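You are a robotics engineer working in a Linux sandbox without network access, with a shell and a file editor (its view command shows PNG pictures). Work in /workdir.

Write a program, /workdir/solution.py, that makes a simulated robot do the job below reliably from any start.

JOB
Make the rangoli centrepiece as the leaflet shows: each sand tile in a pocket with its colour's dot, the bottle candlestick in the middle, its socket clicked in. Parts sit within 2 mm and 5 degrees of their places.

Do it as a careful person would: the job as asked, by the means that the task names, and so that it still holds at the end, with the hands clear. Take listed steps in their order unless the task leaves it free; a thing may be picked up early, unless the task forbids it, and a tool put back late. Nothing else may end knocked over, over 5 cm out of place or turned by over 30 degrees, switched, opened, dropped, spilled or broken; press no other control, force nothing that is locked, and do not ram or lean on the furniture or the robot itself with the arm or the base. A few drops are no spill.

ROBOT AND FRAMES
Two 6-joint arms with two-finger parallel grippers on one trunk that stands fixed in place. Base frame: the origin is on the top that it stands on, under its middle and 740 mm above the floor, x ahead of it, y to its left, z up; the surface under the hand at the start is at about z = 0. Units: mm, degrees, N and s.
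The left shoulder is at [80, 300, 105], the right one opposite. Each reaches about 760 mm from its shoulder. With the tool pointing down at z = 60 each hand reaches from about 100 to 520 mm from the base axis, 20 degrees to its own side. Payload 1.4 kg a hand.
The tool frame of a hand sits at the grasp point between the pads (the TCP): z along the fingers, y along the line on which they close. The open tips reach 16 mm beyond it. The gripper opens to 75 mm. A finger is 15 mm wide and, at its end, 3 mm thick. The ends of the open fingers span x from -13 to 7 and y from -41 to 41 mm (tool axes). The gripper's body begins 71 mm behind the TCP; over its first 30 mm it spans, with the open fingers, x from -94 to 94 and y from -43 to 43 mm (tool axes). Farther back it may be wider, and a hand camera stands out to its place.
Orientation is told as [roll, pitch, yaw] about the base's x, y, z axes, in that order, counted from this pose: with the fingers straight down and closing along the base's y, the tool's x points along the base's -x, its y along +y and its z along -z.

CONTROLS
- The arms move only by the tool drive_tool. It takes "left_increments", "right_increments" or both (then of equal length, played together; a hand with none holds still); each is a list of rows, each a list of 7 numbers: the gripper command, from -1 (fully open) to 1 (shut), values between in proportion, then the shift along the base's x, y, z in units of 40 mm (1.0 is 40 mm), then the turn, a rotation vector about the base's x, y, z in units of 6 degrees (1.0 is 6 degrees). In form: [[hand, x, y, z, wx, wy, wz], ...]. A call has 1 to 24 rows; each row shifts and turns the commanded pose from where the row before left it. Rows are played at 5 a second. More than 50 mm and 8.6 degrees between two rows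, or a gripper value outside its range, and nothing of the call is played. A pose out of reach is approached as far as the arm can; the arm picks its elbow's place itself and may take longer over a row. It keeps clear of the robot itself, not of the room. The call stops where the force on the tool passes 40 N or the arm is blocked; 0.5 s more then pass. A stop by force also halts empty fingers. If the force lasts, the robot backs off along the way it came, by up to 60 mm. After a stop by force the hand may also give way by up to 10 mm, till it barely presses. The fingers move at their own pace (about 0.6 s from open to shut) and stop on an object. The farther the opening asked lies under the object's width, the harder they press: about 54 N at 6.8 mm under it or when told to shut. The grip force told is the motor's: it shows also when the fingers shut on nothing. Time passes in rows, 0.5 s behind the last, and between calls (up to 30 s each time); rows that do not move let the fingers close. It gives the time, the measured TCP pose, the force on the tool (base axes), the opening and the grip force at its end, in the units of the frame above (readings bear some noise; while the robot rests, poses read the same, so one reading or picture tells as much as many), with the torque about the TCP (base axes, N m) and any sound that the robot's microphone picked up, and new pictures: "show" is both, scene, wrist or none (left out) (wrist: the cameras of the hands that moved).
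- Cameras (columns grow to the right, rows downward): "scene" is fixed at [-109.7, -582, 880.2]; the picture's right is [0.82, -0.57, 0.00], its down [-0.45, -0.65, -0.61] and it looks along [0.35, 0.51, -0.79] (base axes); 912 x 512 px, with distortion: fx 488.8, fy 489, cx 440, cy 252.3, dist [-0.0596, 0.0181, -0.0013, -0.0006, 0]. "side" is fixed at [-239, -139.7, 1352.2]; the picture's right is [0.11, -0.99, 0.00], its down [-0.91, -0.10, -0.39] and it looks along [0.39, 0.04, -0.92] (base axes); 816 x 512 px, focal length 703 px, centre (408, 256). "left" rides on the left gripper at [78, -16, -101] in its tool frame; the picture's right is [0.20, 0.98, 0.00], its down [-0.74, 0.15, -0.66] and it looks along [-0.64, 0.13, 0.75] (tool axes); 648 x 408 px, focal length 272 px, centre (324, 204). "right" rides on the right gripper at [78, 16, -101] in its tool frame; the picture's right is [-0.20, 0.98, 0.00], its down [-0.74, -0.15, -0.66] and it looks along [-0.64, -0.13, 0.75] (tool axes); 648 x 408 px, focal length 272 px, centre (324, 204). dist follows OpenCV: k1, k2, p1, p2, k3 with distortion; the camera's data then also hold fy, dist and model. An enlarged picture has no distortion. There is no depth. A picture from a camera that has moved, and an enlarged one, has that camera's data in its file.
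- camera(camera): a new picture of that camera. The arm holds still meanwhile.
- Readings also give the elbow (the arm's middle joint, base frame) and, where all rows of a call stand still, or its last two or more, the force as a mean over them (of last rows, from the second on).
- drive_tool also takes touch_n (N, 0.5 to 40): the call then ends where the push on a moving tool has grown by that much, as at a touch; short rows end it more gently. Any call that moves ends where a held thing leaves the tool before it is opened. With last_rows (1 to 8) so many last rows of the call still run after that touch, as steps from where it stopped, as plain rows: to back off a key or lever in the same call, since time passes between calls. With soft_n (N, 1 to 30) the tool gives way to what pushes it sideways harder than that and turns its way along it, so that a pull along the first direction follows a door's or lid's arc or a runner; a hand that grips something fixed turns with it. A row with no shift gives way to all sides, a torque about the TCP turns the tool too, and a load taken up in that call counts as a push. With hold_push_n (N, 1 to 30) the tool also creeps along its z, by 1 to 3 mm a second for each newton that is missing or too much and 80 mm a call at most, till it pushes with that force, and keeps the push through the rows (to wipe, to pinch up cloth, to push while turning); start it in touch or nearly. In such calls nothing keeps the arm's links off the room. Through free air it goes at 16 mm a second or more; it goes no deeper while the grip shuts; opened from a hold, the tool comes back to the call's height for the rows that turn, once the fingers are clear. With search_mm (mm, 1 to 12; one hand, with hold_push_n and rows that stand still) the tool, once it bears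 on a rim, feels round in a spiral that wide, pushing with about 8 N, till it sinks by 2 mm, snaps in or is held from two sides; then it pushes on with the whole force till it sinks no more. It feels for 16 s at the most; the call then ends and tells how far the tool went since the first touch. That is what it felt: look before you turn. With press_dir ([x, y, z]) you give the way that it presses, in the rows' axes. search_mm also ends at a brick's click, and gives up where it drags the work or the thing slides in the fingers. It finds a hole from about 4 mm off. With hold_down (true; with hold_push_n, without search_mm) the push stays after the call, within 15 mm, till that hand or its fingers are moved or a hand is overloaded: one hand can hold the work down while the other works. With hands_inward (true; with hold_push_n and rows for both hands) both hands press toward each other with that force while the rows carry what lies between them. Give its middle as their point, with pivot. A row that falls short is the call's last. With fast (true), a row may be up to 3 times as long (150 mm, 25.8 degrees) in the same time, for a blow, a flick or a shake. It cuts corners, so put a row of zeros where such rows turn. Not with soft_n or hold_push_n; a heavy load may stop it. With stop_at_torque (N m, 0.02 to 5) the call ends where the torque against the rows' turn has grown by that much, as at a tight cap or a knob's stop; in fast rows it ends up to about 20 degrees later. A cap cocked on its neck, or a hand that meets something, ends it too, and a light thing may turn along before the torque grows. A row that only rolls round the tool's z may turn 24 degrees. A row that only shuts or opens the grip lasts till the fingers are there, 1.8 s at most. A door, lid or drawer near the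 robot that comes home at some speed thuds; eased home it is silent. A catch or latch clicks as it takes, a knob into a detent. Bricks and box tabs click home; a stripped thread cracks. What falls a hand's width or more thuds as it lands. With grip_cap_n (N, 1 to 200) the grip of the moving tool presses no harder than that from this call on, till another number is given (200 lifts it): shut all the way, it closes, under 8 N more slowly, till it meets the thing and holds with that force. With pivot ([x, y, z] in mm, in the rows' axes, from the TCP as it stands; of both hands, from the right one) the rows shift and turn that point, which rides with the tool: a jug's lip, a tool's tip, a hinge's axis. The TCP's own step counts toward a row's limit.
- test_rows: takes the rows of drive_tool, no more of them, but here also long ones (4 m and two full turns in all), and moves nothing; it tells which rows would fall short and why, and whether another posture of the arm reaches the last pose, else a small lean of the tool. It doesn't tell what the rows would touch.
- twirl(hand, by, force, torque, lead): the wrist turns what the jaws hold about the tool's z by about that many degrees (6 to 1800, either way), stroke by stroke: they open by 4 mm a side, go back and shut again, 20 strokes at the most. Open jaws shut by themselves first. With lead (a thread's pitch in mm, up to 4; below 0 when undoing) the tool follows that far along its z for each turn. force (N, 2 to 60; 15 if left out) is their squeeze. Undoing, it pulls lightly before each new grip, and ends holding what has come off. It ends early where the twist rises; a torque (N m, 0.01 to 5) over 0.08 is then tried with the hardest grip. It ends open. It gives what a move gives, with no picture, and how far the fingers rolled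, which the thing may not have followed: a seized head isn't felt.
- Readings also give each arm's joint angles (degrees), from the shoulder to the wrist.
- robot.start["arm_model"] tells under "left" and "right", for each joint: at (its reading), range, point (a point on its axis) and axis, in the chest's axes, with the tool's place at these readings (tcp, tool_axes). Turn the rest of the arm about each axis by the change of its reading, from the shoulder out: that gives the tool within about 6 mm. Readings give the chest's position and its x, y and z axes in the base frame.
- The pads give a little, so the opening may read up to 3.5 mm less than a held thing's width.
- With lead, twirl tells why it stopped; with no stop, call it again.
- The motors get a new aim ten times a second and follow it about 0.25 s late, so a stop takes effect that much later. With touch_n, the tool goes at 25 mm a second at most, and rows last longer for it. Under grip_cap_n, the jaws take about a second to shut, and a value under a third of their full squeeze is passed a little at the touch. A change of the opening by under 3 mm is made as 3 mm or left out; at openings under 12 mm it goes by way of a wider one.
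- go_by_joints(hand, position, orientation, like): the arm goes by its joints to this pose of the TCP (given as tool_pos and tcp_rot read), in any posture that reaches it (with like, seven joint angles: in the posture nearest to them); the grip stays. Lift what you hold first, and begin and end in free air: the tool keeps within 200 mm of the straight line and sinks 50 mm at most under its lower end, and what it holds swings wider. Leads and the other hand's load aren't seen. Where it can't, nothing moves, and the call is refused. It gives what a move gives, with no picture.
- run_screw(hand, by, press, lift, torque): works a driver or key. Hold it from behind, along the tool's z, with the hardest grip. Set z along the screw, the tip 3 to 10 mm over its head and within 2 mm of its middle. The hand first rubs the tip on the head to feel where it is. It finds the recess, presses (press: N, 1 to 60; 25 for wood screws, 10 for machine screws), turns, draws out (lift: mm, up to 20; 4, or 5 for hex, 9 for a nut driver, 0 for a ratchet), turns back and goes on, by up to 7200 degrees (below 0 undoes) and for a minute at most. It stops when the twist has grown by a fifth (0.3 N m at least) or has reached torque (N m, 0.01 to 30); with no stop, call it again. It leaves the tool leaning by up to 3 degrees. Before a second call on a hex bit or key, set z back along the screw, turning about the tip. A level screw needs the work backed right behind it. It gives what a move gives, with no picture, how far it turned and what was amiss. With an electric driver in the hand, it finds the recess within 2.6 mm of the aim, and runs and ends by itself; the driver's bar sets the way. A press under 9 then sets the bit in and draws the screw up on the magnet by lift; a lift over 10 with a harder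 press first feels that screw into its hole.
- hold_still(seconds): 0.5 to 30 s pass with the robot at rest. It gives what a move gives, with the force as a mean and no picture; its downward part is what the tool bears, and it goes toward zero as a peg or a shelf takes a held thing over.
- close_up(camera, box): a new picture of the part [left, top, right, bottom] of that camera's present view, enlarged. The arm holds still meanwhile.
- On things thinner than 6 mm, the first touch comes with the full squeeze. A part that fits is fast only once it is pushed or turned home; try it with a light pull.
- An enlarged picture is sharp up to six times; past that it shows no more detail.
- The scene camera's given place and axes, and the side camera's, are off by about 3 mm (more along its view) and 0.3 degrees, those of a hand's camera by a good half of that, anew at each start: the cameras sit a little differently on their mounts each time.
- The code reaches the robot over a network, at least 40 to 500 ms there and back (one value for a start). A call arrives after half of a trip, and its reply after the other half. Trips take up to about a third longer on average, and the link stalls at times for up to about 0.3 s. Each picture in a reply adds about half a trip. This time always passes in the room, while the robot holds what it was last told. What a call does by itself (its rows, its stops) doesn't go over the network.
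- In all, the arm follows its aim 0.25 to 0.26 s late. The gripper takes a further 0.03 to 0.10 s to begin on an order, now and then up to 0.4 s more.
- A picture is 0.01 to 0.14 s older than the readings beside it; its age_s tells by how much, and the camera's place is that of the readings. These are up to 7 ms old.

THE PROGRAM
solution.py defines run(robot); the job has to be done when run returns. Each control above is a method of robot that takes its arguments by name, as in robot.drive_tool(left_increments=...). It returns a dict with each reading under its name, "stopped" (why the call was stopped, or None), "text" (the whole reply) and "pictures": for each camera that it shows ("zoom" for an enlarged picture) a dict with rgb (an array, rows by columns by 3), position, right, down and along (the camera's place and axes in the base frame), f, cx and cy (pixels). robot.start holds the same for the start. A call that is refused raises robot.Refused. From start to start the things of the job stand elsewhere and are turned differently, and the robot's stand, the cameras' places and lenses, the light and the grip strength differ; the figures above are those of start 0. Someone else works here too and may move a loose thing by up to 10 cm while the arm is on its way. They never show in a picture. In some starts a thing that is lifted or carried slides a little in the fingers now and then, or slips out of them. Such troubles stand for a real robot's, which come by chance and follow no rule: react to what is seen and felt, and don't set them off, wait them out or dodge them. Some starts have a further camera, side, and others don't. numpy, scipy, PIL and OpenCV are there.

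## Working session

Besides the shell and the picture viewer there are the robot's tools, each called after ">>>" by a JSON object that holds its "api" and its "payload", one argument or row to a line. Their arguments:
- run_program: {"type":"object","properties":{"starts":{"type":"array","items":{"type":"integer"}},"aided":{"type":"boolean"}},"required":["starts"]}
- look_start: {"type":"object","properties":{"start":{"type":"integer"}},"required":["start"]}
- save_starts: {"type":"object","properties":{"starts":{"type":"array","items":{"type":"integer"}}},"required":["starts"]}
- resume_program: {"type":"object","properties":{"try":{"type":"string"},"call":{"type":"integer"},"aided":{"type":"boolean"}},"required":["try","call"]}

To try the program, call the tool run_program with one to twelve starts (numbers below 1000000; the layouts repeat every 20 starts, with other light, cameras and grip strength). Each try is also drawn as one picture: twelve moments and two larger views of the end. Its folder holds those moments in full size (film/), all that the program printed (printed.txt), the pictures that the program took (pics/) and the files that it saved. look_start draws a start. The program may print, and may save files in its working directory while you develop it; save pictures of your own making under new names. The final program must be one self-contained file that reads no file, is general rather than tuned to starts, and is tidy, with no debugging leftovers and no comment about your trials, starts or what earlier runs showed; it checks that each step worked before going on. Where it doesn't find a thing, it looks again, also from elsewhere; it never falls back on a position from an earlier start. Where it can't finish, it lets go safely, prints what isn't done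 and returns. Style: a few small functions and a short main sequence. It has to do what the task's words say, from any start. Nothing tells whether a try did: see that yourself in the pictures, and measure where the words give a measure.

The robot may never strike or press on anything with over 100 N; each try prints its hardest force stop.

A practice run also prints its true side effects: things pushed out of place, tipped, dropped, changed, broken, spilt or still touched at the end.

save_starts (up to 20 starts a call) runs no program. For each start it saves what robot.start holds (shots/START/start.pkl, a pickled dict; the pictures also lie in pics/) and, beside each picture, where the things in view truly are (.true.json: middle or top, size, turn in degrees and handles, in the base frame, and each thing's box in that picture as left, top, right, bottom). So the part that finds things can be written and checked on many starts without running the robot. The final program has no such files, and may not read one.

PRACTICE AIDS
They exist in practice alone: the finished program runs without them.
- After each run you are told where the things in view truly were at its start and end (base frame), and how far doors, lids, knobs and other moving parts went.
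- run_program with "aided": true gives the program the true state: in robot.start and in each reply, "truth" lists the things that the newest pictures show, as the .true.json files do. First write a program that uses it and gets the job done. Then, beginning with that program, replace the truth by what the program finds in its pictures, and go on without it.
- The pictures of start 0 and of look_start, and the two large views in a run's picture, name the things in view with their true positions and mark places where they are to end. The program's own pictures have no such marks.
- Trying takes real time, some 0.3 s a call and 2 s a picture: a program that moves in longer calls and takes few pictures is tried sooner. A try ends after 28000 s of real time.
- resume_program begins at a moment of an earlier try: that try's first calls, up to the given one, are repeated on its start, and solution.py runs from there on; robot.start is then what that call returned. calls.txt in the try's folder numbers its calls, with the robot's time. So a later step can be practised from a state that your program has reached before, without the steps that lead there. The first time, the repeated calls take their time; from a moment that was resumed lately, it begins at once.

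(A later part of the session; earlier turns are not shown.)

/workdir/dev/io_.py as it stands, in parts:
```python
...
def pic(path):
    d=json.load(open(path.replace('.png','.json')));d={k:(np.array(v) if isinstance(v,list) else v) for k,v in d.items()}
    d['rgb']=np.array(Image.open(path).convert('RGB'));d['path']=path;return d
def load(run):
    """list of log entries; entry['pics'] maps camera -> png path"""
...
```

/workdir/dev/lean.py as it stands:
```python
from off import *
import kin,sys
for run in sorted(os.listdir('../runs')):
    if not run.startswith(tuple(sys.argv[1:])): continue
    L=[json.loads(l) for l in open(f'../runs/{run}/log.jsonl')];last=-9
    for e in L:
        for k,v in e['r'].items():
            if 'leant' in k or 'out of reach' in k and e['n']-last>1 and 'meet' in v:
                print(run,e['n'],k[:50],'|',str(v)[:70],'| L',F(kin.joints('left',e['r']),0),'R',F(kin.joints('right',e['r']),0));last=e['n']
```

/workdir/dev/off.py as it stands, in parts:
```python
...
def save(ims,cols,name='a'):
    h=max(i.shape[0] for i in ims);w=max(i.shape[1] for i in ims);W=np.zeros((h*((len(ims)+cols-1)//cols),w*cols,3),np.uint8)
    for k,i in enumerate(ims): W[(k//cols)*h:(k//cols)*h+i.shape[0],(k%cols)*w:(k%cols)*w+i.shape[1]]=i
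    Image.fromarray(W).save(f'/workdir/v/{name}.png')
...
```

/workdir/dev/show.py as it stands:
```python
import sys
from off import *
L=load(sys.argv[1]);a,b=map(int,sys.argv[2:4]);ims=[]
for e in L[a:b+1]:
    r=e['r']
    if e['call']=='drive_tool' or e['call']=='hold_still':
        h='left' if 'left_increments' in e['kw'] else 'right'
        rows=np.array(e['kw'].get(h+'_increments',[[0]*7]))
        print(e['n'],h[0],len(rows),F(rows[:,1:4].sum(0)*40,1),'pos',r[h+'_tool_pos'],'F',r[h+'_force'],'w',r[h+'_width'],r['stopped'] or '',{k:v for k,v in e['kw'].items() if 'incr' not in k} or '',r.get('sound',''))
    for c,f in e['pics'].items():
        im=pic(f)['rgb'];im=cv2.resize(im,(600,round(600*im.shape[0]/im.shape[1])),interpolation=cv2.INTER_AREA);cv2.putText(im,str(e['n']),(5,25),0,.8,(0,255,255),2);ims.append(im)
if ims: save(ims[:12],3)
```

>>> {"api": "run_program", "payload": {
  "starts": [4,5,10,11,12,8,14,15]
}}

```text
start 4: the program ran to its end; ended at 1149 s after 549 calls; force stops 0; side effects: none; picture: runs/017_start4/film.png
truly, at the start (base frame, mm): rangoli slate middle [269.0, -104.0, 10.0], turned -86.0 degrees; red petal tile middle [257.0, 214.0, 15.0], turned -4.0 degrees; yellow petal tile middle [353.0, 162.0, 15.0], turned 176.0 degrees; red petal tile middle [441.0, 226.0, 15.0], turned 13.0 degrees; yellow petal tile middle [265.0, 98.0, 15.0], turned 180.0 degrees; red petal tile middle [345.0, 278.0, 15.0], turned 13.0 degrees; yellow petal tile middle [448.0, 110.0, 15.0], turned -4.0 degrees; blue diamond tile middle [357.0, 104.0, 15.0], turned 7.0 degrees; white diamond tile middle [253.0, 272.0, 15.0], turned 10.0 degrees; blue diamond tile middle [515.0, 279.0, 9.0], turned 58.0 degrees;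 white diamond tile middle [261.0, 156.0, 15.0], turned 7.0 degrees; blue diamond tile middle [349.0, 220.0, 15.0], turned 10.0 degrees; white diamond tile middle [437.0, 284.0, 15.0], turned 0.0 degrees; striped stubby bottle middle [498.0, -389.0, 75.0], turned 41.0 degrees; orange neck ring middle [371.0, -342.0, 12.0], turned 1.0 degrees; drip dish middle [335.0, -439.0, 12.0], turned 38.0 degrees
truly, at the end (base frame, mm): rangoli slate middle [269.0, -104.0, 10.0], turned -86.0 degrees; red petal tile middle [230.0, -45.0, 23.0], turned 123.0 degrees; yellow petal tile middle [300.0, -41.0, 23.0], turned 64.0 degrees; red petal tile middle [339.0, -99.0, 23.0], turned 4.0 degrees; yellow petal tile middle [199.0, -108.0, 23.0], turned -176.0 degrees; red petal tile middle [238.0, -167.0, 23.0], turned -116.0 degrees; yellow petal tile middle [308.0, -162.0, 23.0], turned -56.0 degrees; blue diamond tile middle [348.0, -50.0, 23.0], turned -146.0 degrees; white diamond tile middle [354.0, -145.0, 23.0], turned 154.0 degrees; blue diamond tile middle [525.0, 278.0, 13.0], turned 68.0 degrees; white diamond tile middle [263.0, -9.0, 23.0], turned -86.0 degrees; blue diamond tile middle [184.0, -62.0, 23.0], turned -26.0 degrees; white diamond tile middle [191.0, -156.0, 23.0], turned 34.0 degrees; striped stubby bottle middle [498.0, -389.0, 75.0], turned 41.0 degrees; orange neck ring middle [371.0, -342.0, 12.0], turned 1.0 degrees; drip dish middle [335.0, -439.0, 12.0], turned 38.0 degrees
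Not finished: the blue diamond is not where it was ['blue diamond', 'bottle', 'ring', 'socket', 'dish', 'candle']

start 5: the program ran to its end; ended at 936 s after 541 calls; force stops 0; side effects: none; picture: runs/017_start5/film.png
truly, at the start (base frame, mm): rangoli slate middle [342.0, -46.0, 10.0], turned -90.0 degrees; red petal tile middle [257.0, 269.0, 15.0], turned -8.0 degrees; yellow petal tile middle [265.0, 332.0, 15.0], turned 83.0 degrees; red petal tile middle [458.0, 308.0, 15.0], turned -54.0 degrees; yellow petal tile middle [257.0, 153.0, 15.0], turned 176.0 degrees; red petal tile middle [363.0, 325.0, 15.0], turned 99.0 degrees; yellow petal tile middle [441.0, 153.0, 15.0], turned -8.0 degrees; blue diamond tile middle [349.0, 153.0, 15.0], turned 3.0 degrees; white diamond tile middle [191.0, 231.0, 9.0], turned -122.0 degrees; blue diamond tile middle [441.0, 211.0, 15.0], turned 6.0 degrees; white diamond tile middle [175.0, 166.0, 9.0], turned -76.0 degrees; blue diamond tile middle [349.0, 269.0, 15.0], turned 6.0 degrees; white diamond tile middle [519.0, 199.0, 9.0], turned 91.0 degrees; striped stubby bottle middle [345.0, -267.0, 81.0], turned -71.0 degrees; orange neck ring middle [228.0, -316.0, 12.0], turned 61.0 degrees; drip dish middle [277.0, -422.0, 12.0], turned 138.0 degrees
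truly, at the end (base frame, mm): rangoli slate middle [342.0, -46.0, 10.0], turned -90.0 degrees; red petal tile middle [306.0, -106.0, 23.0], turned -120.0 degrees; yellow petal tile middle [272.0, -46.0, 23.0], turned -180.0 degrees; red petal tile middle [411.0, -46.0, 23.0], turned 0.0 degrees; yellow petal tile middle [376.0, 15.0, 23.0], turned 60.0 degrees; red petal tile middle [306.0, 15.0, 23.0], turned 120.0 degrees; yellow petal tile middle [377.0, -106.0, 23.0], turned -60.0 degrees; blue diamond tile middle [260.0, 2.0, 23.0], turned -30.0 degrees; white diamond tile middle [423.0, -93.0, 23.0], turned 150.0 degrees; blue diamond tile middle [424.0, 2.0, 23.0], turned 30.0 degrees; white diamond tile middle [342.0, 50.0, 23.0], turned -90.0 degrees; blue diamond tile middle [342.0, -141.0, 23.0], turned -90.0 degrees; white diamond tile middle [260.0, -93.0, 23.0], turned 30.0 degrees; striped stubby bottle middle [342.0, -45.0, 89.0], turned -27.0 degrees; orange neck ring middle [342.0, -45.0, 128.0], turned 151.0 degrees; drip dish middle [343.0, -46.0, 174.0], turned -72.0 degrees

start 10: the program ran to its end; ended at 962 s after 570 calls; force stops 0; side effects: none; picture: runs/017_start10/film.png
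truly, at the start (base frame, mm): rangoli slate middle [266.0, -120.0, 10.0], turned 4.0 degrees; red petal tile middle [263.0, 264.0, 15.0], turned -45.0 degrees; yellow petal tile middle [321.0, 169.0, 15.0], turned 19.0 degrees; red petal tile middle [454.0, -6.0, 9.0], turned 34.0 degrees; yellow petal tile middle [257.0, 103.0, 15.0], turned 176.0 degrees; red petal tile middle [349.0, 277.0, 15.0], turned 9.0 degrees; yellow petal tile middle [418.0, 97.0, 15.0], turned 135.0 degrees; blue diamond tile middle [317.0, 93.0, 15.0], turned 102.0 degrees; white diamond tile middle [478.0, 212.0, 15.0], turned 132.0 degrees; blue diamond tile middle [441.0, 161.0, 15.0], turned 6.0 degrees; white diamond tile middle [190.0, 248.0, 9.0], turned 93.0 degrees; blue diamond tile middle [349.0, 219.0, 15.0], turned 6.0 degrees; white diamond tile middle [441.0, 277.0, 15.0], turned -4.0 degrees; striped stubby bottle middle [369.0, -364.0, 81.0], turned -99.0 degrees; orange neck ring middle [222.0, -322.0, 12.0], turned -93.0 degrees; drip dish middle [306.0, -472.0, 12.0], turned 90.0 degrees
truly, at the end (base frame, mm): rangoli slate middle [266.0, -120.0, 10.0], turned 4.0 degrees; red petal tile middle [208.0, -158.0, 23.0], turned -146.0 degrees; yellow petal tile middle [271.0, -189.0, 23.0], turned -86.0 degrees; red petal tile middle [262.0, -50.0, 23.0], turned 94.0 degrees; yellow petal tile middle [325.0, -81.0, 23.0], turned 34.0 degrees; red petal tile middle [330.0, -150.0, 23.0], turned -26.0 degrees; yellow petal tile middle [204.0, -89.0, 23.0], turned 154.0 degrees; blue diamond tile middle [225.0, -205.0, 23.0], turned 64.0 degrees; white diamond tile middle [308.0, -35.0, 23.0], turned 64.0 degrees; blue diamond tile middle [361.0, -113.0, 23.0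], turned 4.0 degrees; white diamond tile middle [172.0, -126.0, 23.0], turned 4.0 degrees; blue diamond tile middle [214.0, -40.0, 23.0], turned -56.0 degrees; white diamond tile middle [320.0, -199.0, 23.0], turned 124.0 degrees; striped stubby bottle middle [267.0, -119.0, 89.0], turned -48.0 degrees; orange neck ring middle [268.0, -120.0, 128.0], turned -133.0 degrees; drip dish middle [268.0, -119.0, 174.0], turned 170.0 degrees

start 11: the program ran to its end; ended at 1182 s after 543 calls; force stops 0; side effects: none; picture: runs/017_start11/film.png
truly, at the start (base frame, mm): rangoli slate middle [227.0, -99.0, 10.0], turned -91.0 degrees; red petal tile middle [215.0, 222.0, 15.0], turned -10.0 degrees; yellow petal tile middle [305.0, 161.0, 15.0], turned 170.0 degrees; red petal tile middle [399.0, 215.0, 15.0], turned 7.0 degrees; yellow petal tile middle [217.0, 128.0, 15.0], turned 47.0 degrees; red petal tile middle [309.0, 277.0, 15.0], turned 7.0 degrees; yellow petal tile middle [422.0, 81.0, 15.0], turned 11.0 degrees; blue diamond tile middle [332.0, 108.0, 15.0], turned 33.0 degrees; white diamond tile middle [217.0, 280.0, 15.0], turned 4.0 degrees; blue diamond tile middle [371.0, 167.0, 15.0], turned -163.0 degrees; white diamond tile middle [141.0, 170.0, 9.0], turned -96.0 degrees; blue diamond tile middle [307.0, 219.0, 15.0], turned 4.0 degrees; white diamond tile middle [401.0, 273.0, 15.0], turned -6.0 degrees; striped stubby bottle middle [309.0, -346.0, 81.0], turned -91.0 degrees; orange neck ring middle [157.0, -345.0, 12.0], turned 165.0 degrees; drip dish middle [232.0, -476.0, 12.0], turned 52.0 degrees
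truly, at the end (base frame, mm): rangoli slate middle [227.0, -99.0, 10.0], turned -91.0 degrees; red petal tile middle [194.0, -38.0, 23.0], turned 119.0 degrees; yellow petal tile middle [264.0, -40.0, 23.0], turned 59.0 degrees; red petal tile middle [191.0, -159.0, 23.0], turned -121.0 degrees; yellow petal tile middle [157.0, -97.0, 23.0], turned 179.0 degrees; red petal tile middle [297.0, -101.0, 23.0], turned -1.0 degrees; yellow petal tile middle [261.0, -161.0, 23.0], turned -61.0 degrees; blue diamond tile middle [225.0, -194.0, 23.0], turned 88.0 degrees; white diamond tile middle [230.0, -4.0, 23.0], turned -91.0 degrees; blue diamond tile middle [311.0, -54.0, 23.0], turned -151.0 degrees; white diamond tile middle [308.0, -149.0, 23.0], turned -31.0 degrees; blue diamond tile middle [146.0, -50.0, 23.0], turned -31.0 degrees; white diamond tile middle [144.0, -144.0, 23.0], turned 29.0 degrees; striped stubby bottle middle [228.0, -99.0, 89.0], turned -31.0 degrees; orange neck ring middle [228.0, -99.0, 128.0], turned 119.0 degrees; drip dish middle [228.0, -99.0, 174.0], turned 173.0 degrees

start 12: the program ran to its end; ended at 1191 s after 563 calls; force stops 0; side effects: none; picture: runs/017_start12/film.png
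truly, at the start (base frame, mm): rangoli slate middle [275.0, -105.0, 10.0], turned -90.0 degrees; red petal tile middle [298.0, 202.0, 15.0], turned -136.0 degrees; yellow petal tile middle [149.0, 3.0, 9.0], turned -108.0 degrees; red petal tile middle [372.0, 223.0, 15.0], turned -99.0 degrees; yellow petal tile middle [237.0, 94.0, 15.0], turned 136.0 degrees; red petal tile middle [303.0, 283.0, 15.0], turned 8.0 degrees; yellow petal tile middle [392.0, 108.0, 15.0], turned -9.0 degrees; blue diamond tile middle [305.0, 99.0, 15.0], turned 30.0 degrees; white diamond tile middle [443.0, 19.0, 9.0], turned 27.0 degrees; blue diamond tile middle [430.0, 174.0, 15.0], turned -52.0 degrees; white diamond tile middle [428.0, 231.0, 15.0], turned -143.0 degrees; blue diamond tile middle [223.0, 163.0, 15.0], turned 131.0 degrees; white diamond tile middle [438.0, 285.0, 15.0], turned -92.0 degrees; striped stubby bottle middle [304.0, -336.0, 81.0], turned -84.0 degrees; orange neck ring middle [435.0, -312.0, 6.0], turned 157.0 degrees; drip dish middle [222.0, -459.0, 12.0], turned 99.0 degrees
truly, at the end (base frame, mm): rangoli slate middle [275.0, -105.0, 10.0], turned -90.0 degrees; red petal tile middle [240.0, -44.0, 23.0], turned 120.0 degrees; yellow petal tile middle [310.0, -165.0, 23.0], turned -60.0 degrees; red petal tile middle [345.0, -105.0, 23.0], turned 0.0 degrees; yellow petal tile middle [310.0, -45.0, 23.0], turned 60.0 degrees; red petal tile middle [240.0, -165.0, 23.0], turned -120.0 degrees; yellow petal tile middle [206.0, -105.0, 23.0], turned 180.0 degrees; blue diamond tile middle [358.0, -57.0, 23.0], turned 30.0 degrees; white diamond tile middle [358.0, -153.0, 23.0], turned -30.0 degrees; blue diamond tile middle [275.0, -200.0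, 23.0], turned -90.0 degrees; white diamond tile middle [275.0, -11.0, 23.0], turned 90.0 degrees; blue diamond tile middle [193.0, -57.0, 23.0], turned 150.0 degrees; white diamond tile middle [430.0, 278.0, 19.0], turned -102.0 degrees; striped stubby bottle middle [304.0, -336.0, 81.0], turned -84.0 degrees; orange neck ring middle [435.0, -312.0, 6.0], turned 157.0 degrees; drip dish middle [222.0, -459.0, 12.0], turned 99.0 degrees
Not finished: the white diamond is not where it was ['white diamond', 'bottle', 'ring', 'socket', 'dish', 'candle']

start 8: the program ran to its end; ended at 921 s after 515 calls; force stops 0; side effects: none; picture: runs/017_start8/film.png
truly, at the start (base frame, mm): rangoli slate middle [275.0, -218.0, 10.0], turned 87.0 degrees; red petal tile middle [257.0, 119.0, 15.0], turned -8.0 degrees; yellow petal tile middle [349.0, 61.0, 15.0], turned 172.0 degrees; red petal tile middle [447.0, 140.0, 15.0], turned 89.0 degrees; yellow petal tile middle [265.0, 10.0, 15.0], turned 22.0 degrees; red petal tile middle [337.0, 134.0, 15.0], turned -83.0 degrees; yellow petal tile middle [427.0, -2.0, 15.0], turned 75.0 degrees; blue diamond tile middle [473.0, -100.0, 9.0], turned -174.0 degrees; white diamond tile middle [235.0, 181.0, 15.0], turned 94.0 degrees; blue diamond tile middle [441.0, 61.0, 15.0], turned 6.0 degrees; white diamond tile middle [257.0, 61.0, 15.0], turned 3.0 degrees; blue diamond tile middle [347.0, 9.0, 15.0], turned 29.0 degrees; white diamond tile middle [144.0, 84.0, 9.0], turned -103.0 degrees; striped stubby bottle middle [379.0, -501.0, 81.0], turned -24.0 degrees; orange neck ring middle [262.0, -458.0, 12.0], turned -92.0 degrees; drip dish middle [303.0, -587.0, 12.0], turned -75.0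 degrees
truly, at the end (base frame, mm): rangoli slate middle [275.0, -218.0, 10.0], turned 87.0 degrees; red petal tile middle [307.0, -281.0, 23.0], turned -63.0 degrees; yellow petal tile middle [236.0, -277.0, 23.0], turned -124.0 degrees; red petal tile middle [314.0, -159.0, 23.0], turned 57.0 degrees; yellow petal tile middle [346.0, -222.0, 23.0], turned -4.0 degrees; red petal tile middle [206.0, -214.0, 23.0], turned 176.0 degrees; yellow petal tile middle [244.0, -155.0, 23.0], turned 117.0 degrees; blue diamond tile middle [190.0, -260.0, 23.0], turned 26.0 degrees; white diamond tile middle [196.0, -166.0, 23.0], turned 146.0 degrees; blue diamond tile middle [355.0, -270.0, 23.0], turned -33.0 degrees; white diamond tile middle [269.0, -313.0, 23.0], turned 87.0 degrees; blue diamond tile middle [282.0, -123.0, 23.0], turned 87.0 degrees; white diamond tile middle [361.0, -176.0, 23.0], turned -153.0 degrees; striped stubby bottle middle [276.0, -218.0, 89.0], turned 32.0 degrees; orange neck ring middle [276.0, -218.0, 128.0], turned 9.0 degrees; drip dish middle [277.0, -218.0, 174.0], turned 10.0 degrees

start 14: the program ran to its end; ended at 1345 s after 698 calls; force stops 0; side effects: none; picture: runs/017_start14/film.png
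truly, at the start (base frame, mm): rangoli slate middle [298.0, -108.0, 10.0], turned 9.0 degrees; red petal tile middle [257.0, 219.0, 15.0], turned -8.0 degrees; yellow petal tile middle [349.0, 161.0, 15.0], turned 172.0 degrees; red petal tile middle [409.0, 279.0, 15.0], turned 9.0 degrees; yellow petal tile middle [228.0, 101.0, 15.0], turned -115.0 degrees; red petal tile middle [322.0, 277.0, 15.0], turned -156.0 degrees; yellow petal tile middle [444.0, 86.0, 15.0], turned 152.0 degrees; blue diamond tile middle [349.0, 103.0, 15.0], turned 3.0 degrees; white diamond tile middle [192.0, 228.0, 9.0], turned -82.0 degrees; blue diamond tile middle [413.0, 188.0, 15.0], turned -133.0 degrees; white diamond tile middle [257.0, 161.0, 15.0], turned 3.0 degrees; blue diamond tile middle [326.0, 226.0, 15.0], turned -179.0 degrees; white diamond tile middle [518.0, 201.0, 9.0], turned 68.0 degrees; striped stubby bottle middle [355.0, -351.0, 81.0], turned -88.0 degrees; orange neck ring middle [307.0, -482.0, 12.0], turned -23.0 degrees; drip dish middle [211.0, -447.0, 12.0], turned -134.0 degrees
truly, at the end (base frame, mm): rangoli slate middle [298.0, -108.0, 10.0], turned 9.0 degrees; red petal tile middle [244.0, -152.0, 23.0], turned -141.0 degrees; yellow petal tile middle [233.0, -83.0, 23.0], turned 159.0 degrees; red petal tile middle [364.0, -133.0, 23.0], turned -21.0 degrees; yellow petal tile middle [309.0, -177.0, 23.0], turned -81.0 degrees; red petal tile middle [287.0, -38.0, 23.0], turned 99.0 degrees; yellow petal tile middle [353.0, -63.0, 23.0], turned 39.0 degrees; blue diamond tile middle [238.0, -34.0, 23.0], turned -50.0 degrees; white diamond tile middle [205.0, -123.0, 23.0], turned -171.0 degrees; blue diamond tile middle [265.0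, -196.0, 23.0], turned -111.0 degrees; white diamond tile middle [332.0, -19.0, 23.0], turned 69.0 degrees; blue diamond tile middle [393.0, -92.0, 23.0], turned -170.0 degrees; white diamond tile middle [358.0, -181.0, 23.0], turned -50.0 degrees; striped stubby bottle middle [299.0, -108.0, 89.0], turned -35.0 degrees; orange neck ring middle [299.0, -108.0, 128.0], turned 118.0 degrees; drip dish middle [298.0, -108.0, 174.0], turned -96.0 degrees

start 15: the program ran to its end; ended at 1196 s after 641 calls; force stops 0; side effects: none; picture: runs/017_start15/film.png
truly, at the start (base frame, mm): rangoli slate middle [290.0, -108.0, 10.0], turned 7.0 degrees; red petal tile middle [257.0, 219.0, 15.0], turned -8.0 degrees; yellow petal tile middle [349.0, 161.0, 15.0], turned 172.0 degrees; red petal tile middle [441.0, 219.0, 15.0], turned 9.0 degrees; yellow petal tile middle [257.0, 103.0, 15.0], turned 176.0 degrees; red petal tile middle [349.0, 277.0, 15.0], turned 9.0 degrees; yellow petal tile middle [472.0, 156.0, 15.0], turned -76.0 degrees; blue diamond tile middle [360.0, 78.0, 15.0], turned 41.0 degrees; white diamond tile middle [257.0, 277.0, 15.0], turned 6.0 degrees; blue diamond tile middle [492.0, 18.0, 9.0], turned 48.0 degrees; white diamond tile middle [193.0, 79.0, 9.0], turned -124.0 degrees; blue diamond tile middle [349.0, 219.0, 15.0], turned 6.0 degrees; white diamond tile middle [441.0, 277.0, 15.0], turned -4.0 degrees; striped stubby bottle middle [352.0, -360.0, 81.0], turned -104.0 degrees; orange neck ring middle [262.0, -361.0, 12.0], turned -127.0 degrees; drip dish middle [251.0, -461.0, 12.0], turned -40.0 degrees
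truly, at the end (base frame, mm): rangoli slate middle [290.0, -108.0, 10.0], turned 7.0 degrees; red petal tile middle [233.0, -150.0, 23.0], turned -143.0 degrees; yellow petal tile middle [226.0, -80.0, 23.0], turned 157.0 degrees; red petal tile middle [282.0, -39.0, 23.0], turned 97.0 degrees; yellow petal tile middle [346.0, -67.0, 23.0], turned 36.0 degrees; red petal tile middle [354.0, -136.0, 23.0], turned -23.0 degrees; yellow petal tile middle [298.0, -178.0, 23.0], turned -84.0 degrees; blue diamond tile middle [384.0, -98.0, 23.0], turned 6.0 degrees; white diamond tile middle [346.0, -184.0, 23.0], turned -53.0 degrees; blue diamond tile middle [252.0, -195.0, 23.0], turned 67.0 degrees; white diamond tile middle [196.0, -119.0, 23.0], turned -174.0 degrees; blue diamond tile middle [234.0, -32.0, 23.0], turned -53.0 degrees; white diamond tile middle [328.0, -22.0, 23.0], turned -114.0 degrees; striped stubby bottle middle [291.0, -109.0, 89.0], turned -51.0 degrees; orange neck ring middle [291.0, -109.0, 128.0], turned -44.0 degrees; drip dish middle [291.0, -109.0, 174.0], turned 73.0 degrees
```

```bash
cd /workdir/runs; for r in 017_*; do echo "== $r"; grep -E "TROUBLE|SLIPPED|SLATE MOVED|gone|slide|aside|cpu" $r/notes.txt | cut -c1-150 | head -14; done; cd ../dev; python lean.py 017
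```

```text
== 017_start10
[276] TROUBLE the white diamond does not sit right
[381] MOVE white diamond left [184, 253, 0] -> aside [134, 132, 0] 19.3 29 [-14, -7, 137, 57, 3, -16] [-53, 0, 131, 55, 7, -39]
[383] gone white diamond [184, 253, 0]
[383] TROUBLE something has been moved
[419] TROUBLE the white diamond does not sit right
[570] cpu 98.676048114
== 017_start11
[213] MOVE red petal left [210, 225, 6] -> aside [216, 134, 6] 7.3 3 [-25, -8, 133, 53, -1, -12] [-36, -5, 131, 52, -1, -81]
[434] TROUBLE the fingers missed the ring
[543] cpu 96.603729751
== 017_start12
[380] TROUBLE the white diamond does not go into its place
[437] MOVE white diamond left [440, 283, 6] -> slide [418, 283, 6] 18.4 0 [-7, 25, 93, 63, 3, 93] [-8, 21, 99, 61, 3, 92]
[441] TROUBLE the white diamond needs another grasp
[441] MOVE white diamond left [440, 282, 7] -> slide [418, 282, 7] 17.9 0 [-7, 27, 90, 64, 3, 81] [-8, 23, 97, 62, 3, 81]
[455] MOVE white diamond left [441, 279, 6] -> slide [419, 279, 6] 19.9 0 [17, 19, 112, 44, 30, -106] [18, 15, 117, 43, 30, -105]
[468] MOVE white diamond left [432, 276, 6] -> aside [334, 124, 6] 25.4 35 [3, 1, 135, 2, 16, 12] [-44, -2, 136, 18, -33, -48]
[472] TROUBLE the white diamond is not where it was
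[477] TROUBLE the white diamond is not where it was
[479] MOVE white diamond left [431, 274, 6] -> aside [308, 150, 6] 25.1 62 [-15, 7, 126, 18, -33, -48] [-37, -21, 152, 8, -15, -21]
[482] TROUBLE the white diamond is not where it was
[484] MOVE white diamond left [429, 276, 6] -> aside [320, 120, 6] 24.0 61 [-11, 10, 118, 30, -25, -50] [-35, -9, 139, 17, -2, -10]
[487] TROUBLE the white diamond is not where it was
[493] MOVE white diamond left [430, 274, 6] -> aside [348, 200, 6] 24.2 61 [-10, 9, 119, 28, -23, -45] [-29, 0, 129, 36, -28, -62]
[496] TROUBLE the white diamond is not where it was
== 017_start14
[212] MOVE yellow petal left [456, 73, 6] -> aside [342, 148, 6] 11.7 13 [-28, 43, 66, 65, -1, 0] [-28, 14, 111, 54, 7, 51]
[376] MOVE white diamond left [532, 188, 0] -> slide [543, 207, 0] 56.0 0 [-11, 54, 46, 75, -4, -21] [-9, 57, 40, 78, -4, -19]
[392] MOVE white diamond left [536, 190, 0] -> slide [558, 190, 0] 18.1 0 [-9, 48, 57, 69, 17, 58] [-9, 56, 43, 76, 17, 59]
[396] TROUBLE the white diamond is not where it was
[398] MOVE white diamond left [535, 189, 0] -> slide [554, 200, 0] 18.6 0 [-10, 47, 58, 69, 17, 59] [-8, 54, 47, 75, 17, 61]
[401] TROUBLE the white diamond is not where it was
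[404] MOVE white diamond left [538, 190, 0] -> slide [560, 190, 0] 17.6 0 [-10, 44, 63, 61, 12, 37] [-9, 51, 51, 66, 12, 38]
[407] TROUBLE the white diamond needs another grasp
[407] MOVE white diamond left [535, 187, 0] -> slide [557, 187, 0] 18.3 0 [-10, 48, 57, 70, 17, 59] [-9, 56, 43, 76, 17, 59]
[410] TROUBLE the white diamond is not where it was
[413] MOVE white diamond left [536, 190, 0] -> slide [558, 190, 0] 18.0 0 [-10, 44, 64, 61, 12, 37] [-9, 51, 52, 66, 12, 38]
[430] MOVE white diamond left [537, 190, 0] -> slide [559, 190, 0] 18.0 0 [-11, 42, 68, 55, 5, 14] [-10, 48, 57, 60, 5, 15]
[447] MOVE white diamond left [539, 189, 0] -> slide [561, 189, 0] 17.6 0 [-10, 48, 57, 68, 16, 54] [-9, 56, 42, 75, 16, 55]
[451] TROUBLE the white diamond is not where it was
== 017_start15
[113] gone yellow petal [350, 166, 6]
[113] TROUBLE something has been moved
[220] MOVE red petal left [440, 227, 6] -> aside [328, 130, 6] 9.9 3 [-10, 39, 74, 66, 0, -22] [-25, 9, 116, 54, 0, -112]
[319] TROUBLE the yellow petal does not go into its place
[392] TROUBLE the white diamond does not sit right
[641] cpu 96.887034338
== 017_start4
[257] MOVE red petal left [251, 219, 6] -> aside [288, 122, 6] 8.2 3 [-20, 1, 125, 52, -1, -20] [-41, 18, 105, 55, -1, 4]
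[434] MOVE blue diamond left [507, 289, 0] -> slide [529, 289, 0] 16.0 0 [3, 44, 63, 70, -1, -80] [3, 51, 51, 76, -1, -80]
[448] MOVE blue diamond left [519, 285, 0] -> aside [396, 30, 0] 21.5 67 [-1, 47, 60, 64, -8, -47] [-42, 39, 73, 59, 7, 48]
[450] TROUBLE the blue diamond is not where it was
[452] MOVE blue diamond left [519, 286, 0] -> aside [398, 32, 0] 21.7 67 [-1, 47, 60, 64, -8, -46] [-42, 38, 75, 65, 9, 87]
[454] TROUBLE the blue diamond is not where it was
[457] MOVE blue diamond left [521, 287, 0] -> aside [426, -6, 0] 20.9 67 [-1, 47, 59, 64, -8, -46] [-41, 53, 47, 67, -2, -9]
[460] TROUBLE the blue diamond is not where it was
[462] MOVE blue diamond left [522, 290, 0] -> aside [424, -4, 0] 21.3 31 [-3, 46, 61, 61, 1, 9] [-42, 50, 54, 64, 3, 18]
[464] TROUBLE the blue diamond is not where it was
[466] MOVE blue diamond left [521, 285, 0] -> aside [418, -2, 0] 21.0 67 [-2, 47, 59, 64, -8, -45] [-41, 50, 53, 64, -3, -13]
[470] TROUBLE the blue diamond is not where it was
[472] MOVE blue diamond left [521, 285, 0] -> aside [420, -26, 0] 13.3 22 [-2, 46, 62, 62, -6, -34] [-43, 54, 46, 67, -2, -9]
[475] TROUBLE the blue diamond is not where it was
== 017_start5
[358] MOVE white diamond left [529, -24, 6] -> slide [507, -24, 6] 17.2 0 [-35, 46, 64, 35, -3, -6] [-36, 41, 72, 31, -3, -7]
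[360] gone white diamond [529, -24, 6]
[360] TROUBLE something has been moved
[365] MOVE white diamond left [519, 194, 0] -> slide [538, 205, 0] 17.9 0 [-12, 49, 55, 68, -8, -42] [-10, 55, 44, 73, -8, -40]
[541] cpu 90.045196329
== 017_start8
[339] TROUBLE the white diamond needs another grasp
[515] cpu 89.090850177
```

```bash
cd /workdir/dev; sed -n '/\[434\] MOVE/,/\[455\]/p' ../runs/017_start4/notes.txt | cut -c1-170; python show.py 017_start4 435 454
```

```text
[434] MOVE blue diamond left [507, 289, 0] -> slide [529, 289, 0] 16.0 0 [3, 44, 63, 70, -1, -80] [3, 51, 51, 76, -1, -80]
[438]  at [0.47, -1.02, -0.94, 0.07, 0.07, -1.35] 0.86
[445]  slid [22.92, -1.35, -5.64, -0.53, -0.21, -0.15] [-5.6, 0.0, -1.8]
[446] search ['blue diamond'] [529, 289, 0]
[448] MOVE blue diamond left [519, 285, 0] -> aside [396, 30, 0] 21.5 67 [-1, 47, 60, 64, -8, -47] [-42, 39, 73, 59, 7, 48]
[450]  at [-0.66, 0.9, 0.1, 0.0, 0.01, -0.59] 0.27
[450] TROUBLE the blue diamond is not where it was
[450] search ['blue diamond'] [519, 285, 0]
[452] MOVE blue diamond left [519, 286, 0] -> aside [398, 32, 0] 21.7 67 [-1, 47, 60, 64, -8, -46] [-42, 38, 75, 65, 9, 87]
[454]  at [-0.25, 0.38, -0.08, -0.01, 0.0, -0.21] 0.23
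[454] TROUBLE the blue diamond is not where it was
[454] search ['blue diamond'] [519, 286, 0]
[457] MOVE blue diamond left [521, 287, 0] -> aside [426, -6, 0] 20.9 67 [-1, 47, 59, 64, -8, -46] [-41, 53, 47, 67, -2, -9]
[460]  at [-2.35, -0.31, -0.35, 0.01, 0.01, -0.52] 0.27
[460] TROUBLE the blue diamond is not where it was
[460] search ['blue diamond'] [521, 287, 0]
[462] MOVE blue diamond left [522, 290, 0] -> aside [424, -4, 0] 21.3 31 [-3, 46, 61, 61, 1, 9] [-42, 50, 54, 64, 3, 18]
[464]  at [3.48, -2.63, 0.82, -0.01, 0.04, -0.95] 0.26
[464] TROUBLE the blue diamond is not where it was
[464] search ['blue diamond'] [522, 290, 0]
[466] MOVE blue diamond left [521, 285, 0] -> aside [418, -2, 0] 21.0 67 [-2, 47, 59, 64, -8, -45] [-41, 50, 53, 64, -3, -13]
[470]  at [-2.6, 1.67, -0.79, 0.02, -0.08, -6.99] 0.15
[470] TROUBLE the blue diamond is not where it was
[470] search ['blue diamond'] [521, 285, 0]
[472] MOVE blue diamond left [521, 285, 0] -> aside [420, -26, 0] 13.3 22 [-2, 46, 62, 62, -6, -34] [-43, 54, 46, 67, -2, -9]
[475]  at [-5.23, -1.7, -0.69, -0.01, 0.01, -2.73] 0.29
[475] TROUBLE the blue diamond is not where it was
[475] search ['blue diamond'] [521, 285, 0]
[477] MOVE blue diamond left [521, 288, 0] -> aside [414, -20, 0] 14.3 22 [-2, 46, 62, 63, -8, -41] [-43, 51, 52, 65, -4, -22]
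[480]  at [0.45, 0.35, -0.18, 0.07, 0.04, -5.96] 0.2
[480] TROUBLE the blue diamond is not where it was
[480] search ['blue diamond'] [521, 288, 0]
[482] MOVE blue diamond left [521, 286, 0] -> aside [412, -18, 0] 13.6 22 [-2, 46, 62, 62, -6, -34] [-42, 50, 54, 67, -8, -50]
[485]  at [-4.69, -1.74, -1.13, 0.01, 0.06, -2.04] 0.27
[485] TROUBLE the blue diamond is not where it was
[485] search ['blue diamond'] [521, 286, 0]
[488] MOVE blue diamond left [520, 288, 0] -> aside [300, 114, 6] 21.8 67 [-1, 47, 59, 64, -8, -44] [-43, 10, 113, 53, 9, 76]
[491]  at [-2.21, -1.32, -0.56, 0.02, -0.03, -5.5] 0.34
[491] TROUBLE the blue diamond is not where it was
[491] search ['blue diamond'] [520, 288, 0]
[493] MOVE blue diamond left [521, 284, 0] -> aside [408, 10, 0] 20.9 67 [-2, 47, 59, 65, -9, -49] [-42, 45, 62, 61, 1, 10]
[495]  at [-2.83, 2.25, 0.22, -0.02, 0.0, -1.1] 0.25
[495] TROUBLE the blue diamond is not where it was
[495] search ['blue diamond'] [521, 284, 0]
[497] MOVE blue diamond left [520, 288, 0] -> aside [422, 34, 0] 14.1 22 [-2, 45, 62, 61, -6, -33] [-37, 42, 67, 58, -2, -11]
[500]  at [-3.85, -4.04, -1.44, 0.01, 0.07, -0.87] 0.27
[500] TROUBLE the blue diamond is not where it was
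[500] search ['blue diamond'] [520, 288, 0]
[502] MOVE blue diamond left [520, 285, 0] -> aside [152, 84, 0] 22.5 67 [-1, 47, 60, 64, -8, -47] [-65, -3, 129, 44, -7, -38]
[504]  at [-1.14, 0.74, -0.08, 0.0, 0.01, 0.52] 0.24
[504] TROUBLE the blue diamond is not where it was
[504] search ['blue diamond'] [520, 285, 0]
[507] MOVE blue diamond left [520, 286, 0] -> aside [146, 38, 0] 14.6 22 [-2, 45, 62, 62, -6, -34] [-74, 5, 121, 43, 4, 25]
[511]  at [-4.51, -1.71, -0.49, -0.01, 0.0, -2.57] 0.28
[511] TROUBLE the blue diamond is not where it was
[511] search ['blue diamond'] [520, 286, 0]
[513] MOVE blue diamond left [521, 287, 0] -> aside [434, -10, 0] 21.4 67 [-1, 47, 59, 64, -8, -47] [-41, 57, 41, 70, -3, -13]
[515]  at [-2.22, -0.27, -0.4, 0.01, 0.0, -0.06] 0.25
[515] TROUBLE the blue diamond is not where it was
[515] search ['blue diamond'] [521, 287, 0]
[518] MOVE blue diamond left [520, 286, 0] -> aside [354, 126, 6] 15.1 22 [-2, 45, 62, 61, -6, -34] [-31, 18, 103, 48, -6, -33]
[522]  at [-4.38, -1.77, -0.59, 0.02, 0.01, -1.97] 0.27
[522] TROUBLE the blue diamond is not where it was
[522] search ['blue diamond'] [520, 286, 0]
[525] MOVE blue diamond left [522, 288, 0] -> aside [342, 136, 6] 22.2 67 [-1, 47, 59, 65, -8, -48] [-32, 16, 106, 46, -1, -3]
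[528]  at [-2.3, -0.7, -0.4, 0.01, 0.0, -1.68] 0.24
[528] TROUBLE the blue diamond is not where it was
[528] search ['blue diamond'] [522, 288, 0]
[530] MOVE blue diamond left [521, 287, 0] -> aside [400, 30, 0] 21.4 67 [-1, 47, 59, 64, -8, -46] [-42, 39, 72, 61, 8, 58]
[532]  at [-1.73, -1.1, -0.33, 0.01, 0.01, -0.53] 0.26
[532] TROUBLE the blue diamond is not where it was
[532] search ['blue diamond'] [521, 287, 0]
[534] MOVE blue diamond left [520, 288, 0] -> aside [420, 20, 0] 14.1 22 [-2, 46, 62, 61, -6, -33] [-40, 44, 64, 62, 6, 39]
[537]  at [-4.4, -4.04, -0.78, 0.03, 0.01, -1.85] 0.27
[537] TROUBLE the blue diamond is not where it was
[537] search ['blue diamond'] [520, 288, 0]
[539] MOVE blue diamond left [522, 289, 0] -> aside [410, 24, 0] 20.3 31 [-3, 46, 61, 61, -1, 1] [-39, 41, 69, 59, -6, -34]
[541]  at [1.01, 2.09, -0.02, 0.0, 0.01, -2.68] 0.22
[541] TROUBLE the blue diamond is not where it was
[541] search ['blue diamond'] [522, 289, 0]
[543] MOVE blue diamond left [518, 285, 0] -> aside [366, 124, 6] 23.3 31 [-4, 45, 63, 60, 1, 7] [-30, 20, 100, 48, -5, -25]
[547]  at [0.84, 1.04, 0.22, -0.07, 0.02, 2.66] 0.24
[547] TROUBLE the blue diamond is not where it was
[549] cpu 170.746448305
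435 l 24 [144.7, 304.7, -1.9] pos [477.7, 154.5, 82.0] F [-10.2, 2.8, -3.1] w 0.0   
436 l 17 [43.1, 129.4, -6.0] pos [519.2, 284.5, 74.1] F [-2.8, 0.0, -1.7] w 0.0   
439 l 5 [-0.9, -2.0, -35.0] pos [519.5, 282.2, 40.5] F [-3.0, 0.3, -1.4] w 0.0   
440 l 3 [-0.8, -0.2, -1.0] pos [518.5, 282.1, 39.2] F [3.1, 0.2, 1.7] w 0.0   
441 l 5 [0.0, 0.0, -8.0] pos [518.4, 281.2, 33.3] F [7.8, 1.4, 7.9] w 0.0   
442 l 4 [5.5, 0.0, 0.0] pos [519.0, 280.8, 33.1] F [-5.9, 0.3, 3.5] w 0.0   
443 l 4 [5.5, 0.0, 0.0] pos [523.3, 281.1, 33.5] F [-6.5, 0.3, 3.1] w 0.0   
444 l 4 [5.5, 0.0, 0.0] pos [534.6, 280.6, 33.7] F [-5.0, 0.0, 2.7] w 0.0   
445 l 4 [5.5, 0.0, 0.0] pos [541.2, 279.9, 30.6] F [-5.6, 0.0, -1.8] w 0.0   
446 l 7 [0.0, 0.0, 25.0] pos [541.5, 280.7, 56.0] F [-6.5, 0.6, -1.8] w 0.0   
447 l 13 [-62.7, 29.0, 41.3] pos [478.6, 310.0, 96.9] F [0.2, 0.0, 1.8] w 0.0   
449 l 17 [51.2, -33.3, -34.0] pos [529.3, 277.2, 64.6] F [1.2, 0.1, 1.5] w 35.0   
451 l 16 [-39.2, 49.2, 81.2] pos [490.2, 327.3, 144.3] F [5.0, 2.7, 1.2] w 35.0   
453 l 16 [39.3, -50.1, -81.4] pos [530.7, 274.3, 62.5] F [0.7, 0.0, 1.2] w 35.0   
```

View /workdir/v/a.png

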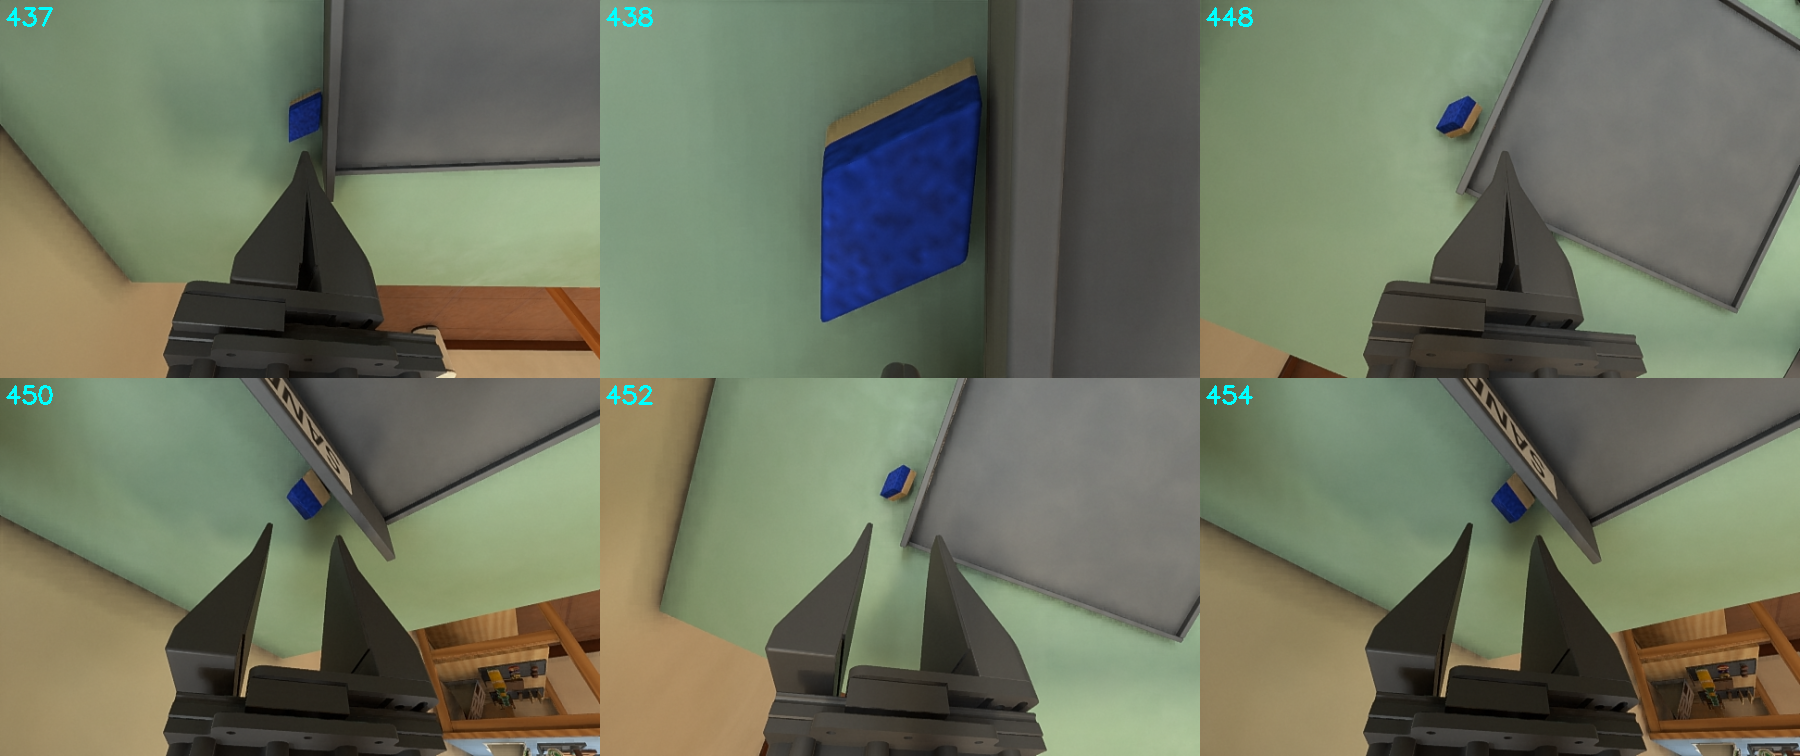

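```bash
cd /workdir/runs; python - <<'E'
import re,glob,ast,numpy as np
for f in sorted(glob.glob('017_*/notes.txt')):
    kind=''
    for l in open(f):
        if 'MOVE' in l: kind=' '.join(l.split()[2:4])
        m=re.match(r'\[(\d+)\]\s+held (\[.*\]) (.*)',l)
        if m:
            v=np.array(ast.literal_eval(m[2]))
            if np.linalg.norm(v[:3])>2.5 or abs(v[3:]).max()>4 or float(m[3])<.6: print(f[4:11],m[1],kind,v.round(1),m[3])
E
p(){ awk -v a=$2 -v b=$3 '{n=substr($1,2)+0} n>=a&&n<=b' 017_start$1/notes.txt | cut -c1-130; echo; }; p 10 258 276; p 12 340 380; p 15 280 319; p 11 425 445
```

```text
start10 290 white diamond [-1.2  0.8  2.1  1.1 -1.1  0.2] 0.84
start12 353 white diamond [-0.  -0.1 -0.  -0.2  0.2  0. ] 0.59
start14 245 yellow petal [-2.6 -1.5 -0.5  0.4 -0.3  0.1] 0.73
[258]  grasp [-0.09, -0.5, -0.1, -0.06, 0.09, -0.08]
[259]  width 19.4
[262]  held [-0.66, -0.76, -0.09, 0.1, -0.27, -0.44] 0.9
[263]  slate [-0.25, -0.96, 0.34, -0.11, -0.08, 0.06]
[270]  over [-0.61, 0.7, 8.47, -0.0, 0.19, 0.07]
[271]  down [-0.14, 0.82, -0.65, -0.1, 0.09, 0.08] [-1.1, 1.7, 2.7] 
[276]  at [-0.83, 2.65, 3.02, -0.13, 0.03, -1.53] 0.89
[276] TROUBLE the white diamond does not sit right
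[276] MOVE white diamond right [311, -23, 17] -> home [329, -189, 14] 4.4 12 [50, 32, 83, 69, 1, -44] [15, 15, 108, 61, 1, 39]

[347]  over [-0.11, 0.79, 8.84, -0.11, 0.0, -0.16]
[348]  down [-2.75, -2.5, 3.96, -1.54, 0.93, -0.14] [0.4, 3.2, 10.8] 
[349]  down [-2.78, -2.68, 3.48, -2.2, 1.39, -0.01] [2.6, 2.7, 12.7] 
[350]  down [-2.39, -2.88, 2.97, -2.68, 1.99, -0.01] [-1.6, 2.7, 11.5]  None
[353]  held [-0.04, -0.07, -0.02, -0.25, 0.15, 0.02] 0.59
[354]  slate [0.65, 0.97, -0.72, -0.03, -0.25, -0.05]
[359]  over [-0.36, 0.19, 9.11, -0.34, -0.13, -0.04]
[360]  down [-1.69, -3.22, 3.84, -1.77, 0.79, 0.09] [2.6, 3.5, 11.6] 
[361]  down [-1.57, -3.02, 3.38, -2.48, 1.15, 0.16] [1.5, 2.9, 12.8] 
[362]  down [-1.43, -2.87, 2.89, -3.1, 1.67, 0.21] [-0.1, 3.1, 12.0]  None
[366]  held [-0.01, -0.02, -0.01, -0.0, 0.02, -0.11] 0.66
[367]  slate [0.25, 0.64, -0.7, -0.02, -0.22, -0.1]
[375]  over [0.16, -0.36, 8.68, 0.03, -0.35, 0.07]
[376]  down [-1.51, -2.96, 3.89, -1.46, 0.91, 0.2] [2.6, 3.9, 11.8] 
[377]  down [-1.41, -2.95, 3.19, -1.92, 1.29, 0.12] [0.3, 3.5, 11.3] 
[378]  down [-1.48, -2.85, 2.81, -2.43, 1.61, 0.12] [1.4, 2.0, 12.5]  None
[380] TROUBLE the white diamond does not go into its place

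[282]  grasp [0.18, -0.27, -0.73, 0.03, 0.03, -0.23]
[283]  width 54.4
[287]  held [0.59, -0.27, -0.27, 0.09, -0.24, -0.07] 0.81
[288]  slate [-0.66, 0.48, 0.14, 0.05, -0.05, 0.08]
[293]  over [0.22, 0.09, 9.23, 0.08, -0.13, -0.08]
[294]  down [9.47, 1.84, 4.72, 0.5, -2.39, -0.21] [-2.7, 0.6, 8.4] 
[295]  down [8.13, 2.11, 4.71, 0.98, -3.54, -0.49] [1.4, 1.1, 6.1] 
[296]  down [5.1, 1.89, 4.6, 1.28, -4.3, -0.58] [3.1, 0.6, 6.6]  None
[299]  held [0.1, -0.06, -0.16, -0.01, 0.02, -0.08] 0.81
[300]  slate [-0.02, -0.04, 0.32, 0.03, -0.1, -0.02]
[303]  over [-0.09, -0.32, 8.75, 0.11, 0.03, 0.07]
[304]  down [8.93, 1.54, 4.07, 0.34, -2.23, -0.61] [-3.2, -1.2, 11.2] 
[305]  down [8.55, 2.28, 4.5, 0.75, -3.49, -0.64] [2.0, 0.5, 6.7] 
[306]  down [5.34, 2.18, 4.4, 1.13, -4.34, -0.76] [2.8, 0.6, 5.7]  None
[310]  held [0.03, -0.04, -0.06, -0.06, 0.04, -0.13] 0.81
[311]  slate [-0.13, 0.2, 0.42, 0.04, -0.05, 0.01]
[313]  over [0.25, -0.03, 9.4, 0.15, -0.06, -0.07]
[314]  down [9.55, 1.84, 4.28, 0.51, -2.42, -0.48] [-2.3, 0.8, 9.7] 
[315]  down [8.68, 2.42, 4.7, 1.1, -3.57, -0.51] [2.3, 0.8, 5.3] 
[316]  down [6.13, 1.9, 4.73, 1.47, -4.53, -0.72] [2.8, 0.2, 6.6]  None
[319] TROUBLE the yellow petal does not go into its place

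[427]  at [-0.32, -0.43, 1.1, 0.02, -0.01, -0.14] 0.98
[431]  grasp [0.35, 0.25, 0.18, 0.03, -0.07, -0.3]
[432]  width 48.1
[434] TROUBLE the fingers missed the ring
[434] search ['ring'] [166, -342, 7]
[437] MOVE ring right [168, -344, 6] -> home [230, -96, 122] 6.5 0 [-26, 11, 129, 70, -1, 4] [22, -12, 121, 69, -27, 99]
[440]  at [0.53, 0.83, 1.11, 0.02, 0.02, -0.05] 0.97
[442]  grasp [-0.07, -0.15, -0.39, -0.14, 0.07, -0.28]
[443]  width 43.7
```

```bash
cd /workdir/dev; grep -E "^\[(27[0-9]|33[0-9])\] MOVE" ../runs/017_start15/notes.txt ../runs/017_start12/notes.txt | cut -c1-200; cat > t41.py <<'E'
from off import *
import sys
ims=[]
for run,ns in [('017_start15',(281,287,288)),('017_start12',(338,341,342,353,354))]:
    L=load(run)
    for n in range(min(ns)-3,max(ns)+1):
        for c,f in L[n]['pics'].items():
            im=pic(f)['rgb'];im=cv2.resize(im,(600,round(600*im.shape[0]/im.shape[1])),interpolation=cv2.INTER_AREA);cv2.putText(im,run[4:]+' '+str(n),(5,25),0,.8,(0,255,255),2);ims.append(im)
print(len(ims));save(ims[:12],3)
E
python t41.py
```

```text
../runs/017_start12/notes.txt:[275] MOVE blue diamond right [304, 96, 6] -> home [353, -61, 14] 3.8 13 [59, 46, 59, 62, 0, 4] [41, 25, 92, 51, -4, -17]
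6
```

```bash
cd /workdir/dev; awk '{n=substr($1,2)+0} n>=315&&n<=347' ../runs/017_start12/notes.txt | cut -c1-150; awk '{n=substr($1,2)+0} n>=268&&n<=283' ../runs/017_start15/notes.txt | cut -c1-150; sed -i 's/(281,287,288)/(281,288)/; s/(338,341,342,353,354)/(330,354)/' t41.py; python t41.py
```

```text
[318]  over [-0.25, 0.13, 9.65, 0.23, 0.03, -0.12]
[319]  down [-0.48, 0.29, -0.51, 0.13, 0.03, -0.09] [-1.7, -0.2, 7.2] 
[324]  at [-1.01, 0.36, 0.81, -0.02, -0.24, 0.19] 0.84
[324] MOVE white diamond left [430, 226, 6] -> home [271, -12, 14] 7.9 26 [-14, 2, 135, 2, -11, -17] [-40, 19, 107, 46, 47, 75]
[329]  at [-3.35, 0.04, -0.12, 0.22, -0.4, 0.53] 0.88
[333]  grasp [0.16, -0.27, 0.07, -0.36, 0.03, -0.0]
[334]  width 19.4
[338]  held [-0.17, -0.61, -0.1, -0.32, -0.76, 0.63] 0.66
[339]  slate [0.74, 1.28, -0.96, 0.01, -0.22, -0.06]
[347]  over [-0.11, 0.79, 8.84, -0.11, 0.0, -0.16]
[268]  at [-1.21, -0.31, 0.99, -0.13, -0.03, -0.55] 0.99
[268] MOVE yellow petal right [473, 164, 6] -> home [305, -174, 14] 25.0 44 [52, 58, 46, 39, 25, 30] [35, -24, 152, 13, 20, 23]
[274]  at [-2.93, -1.41, -0.94, 0.24, -0.37, -1.34] 0.81
[282]  grasp [0.18, -0.27, -0.73, 0.03, 0.03, -0.23]
[283]  width 54.4
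8
```

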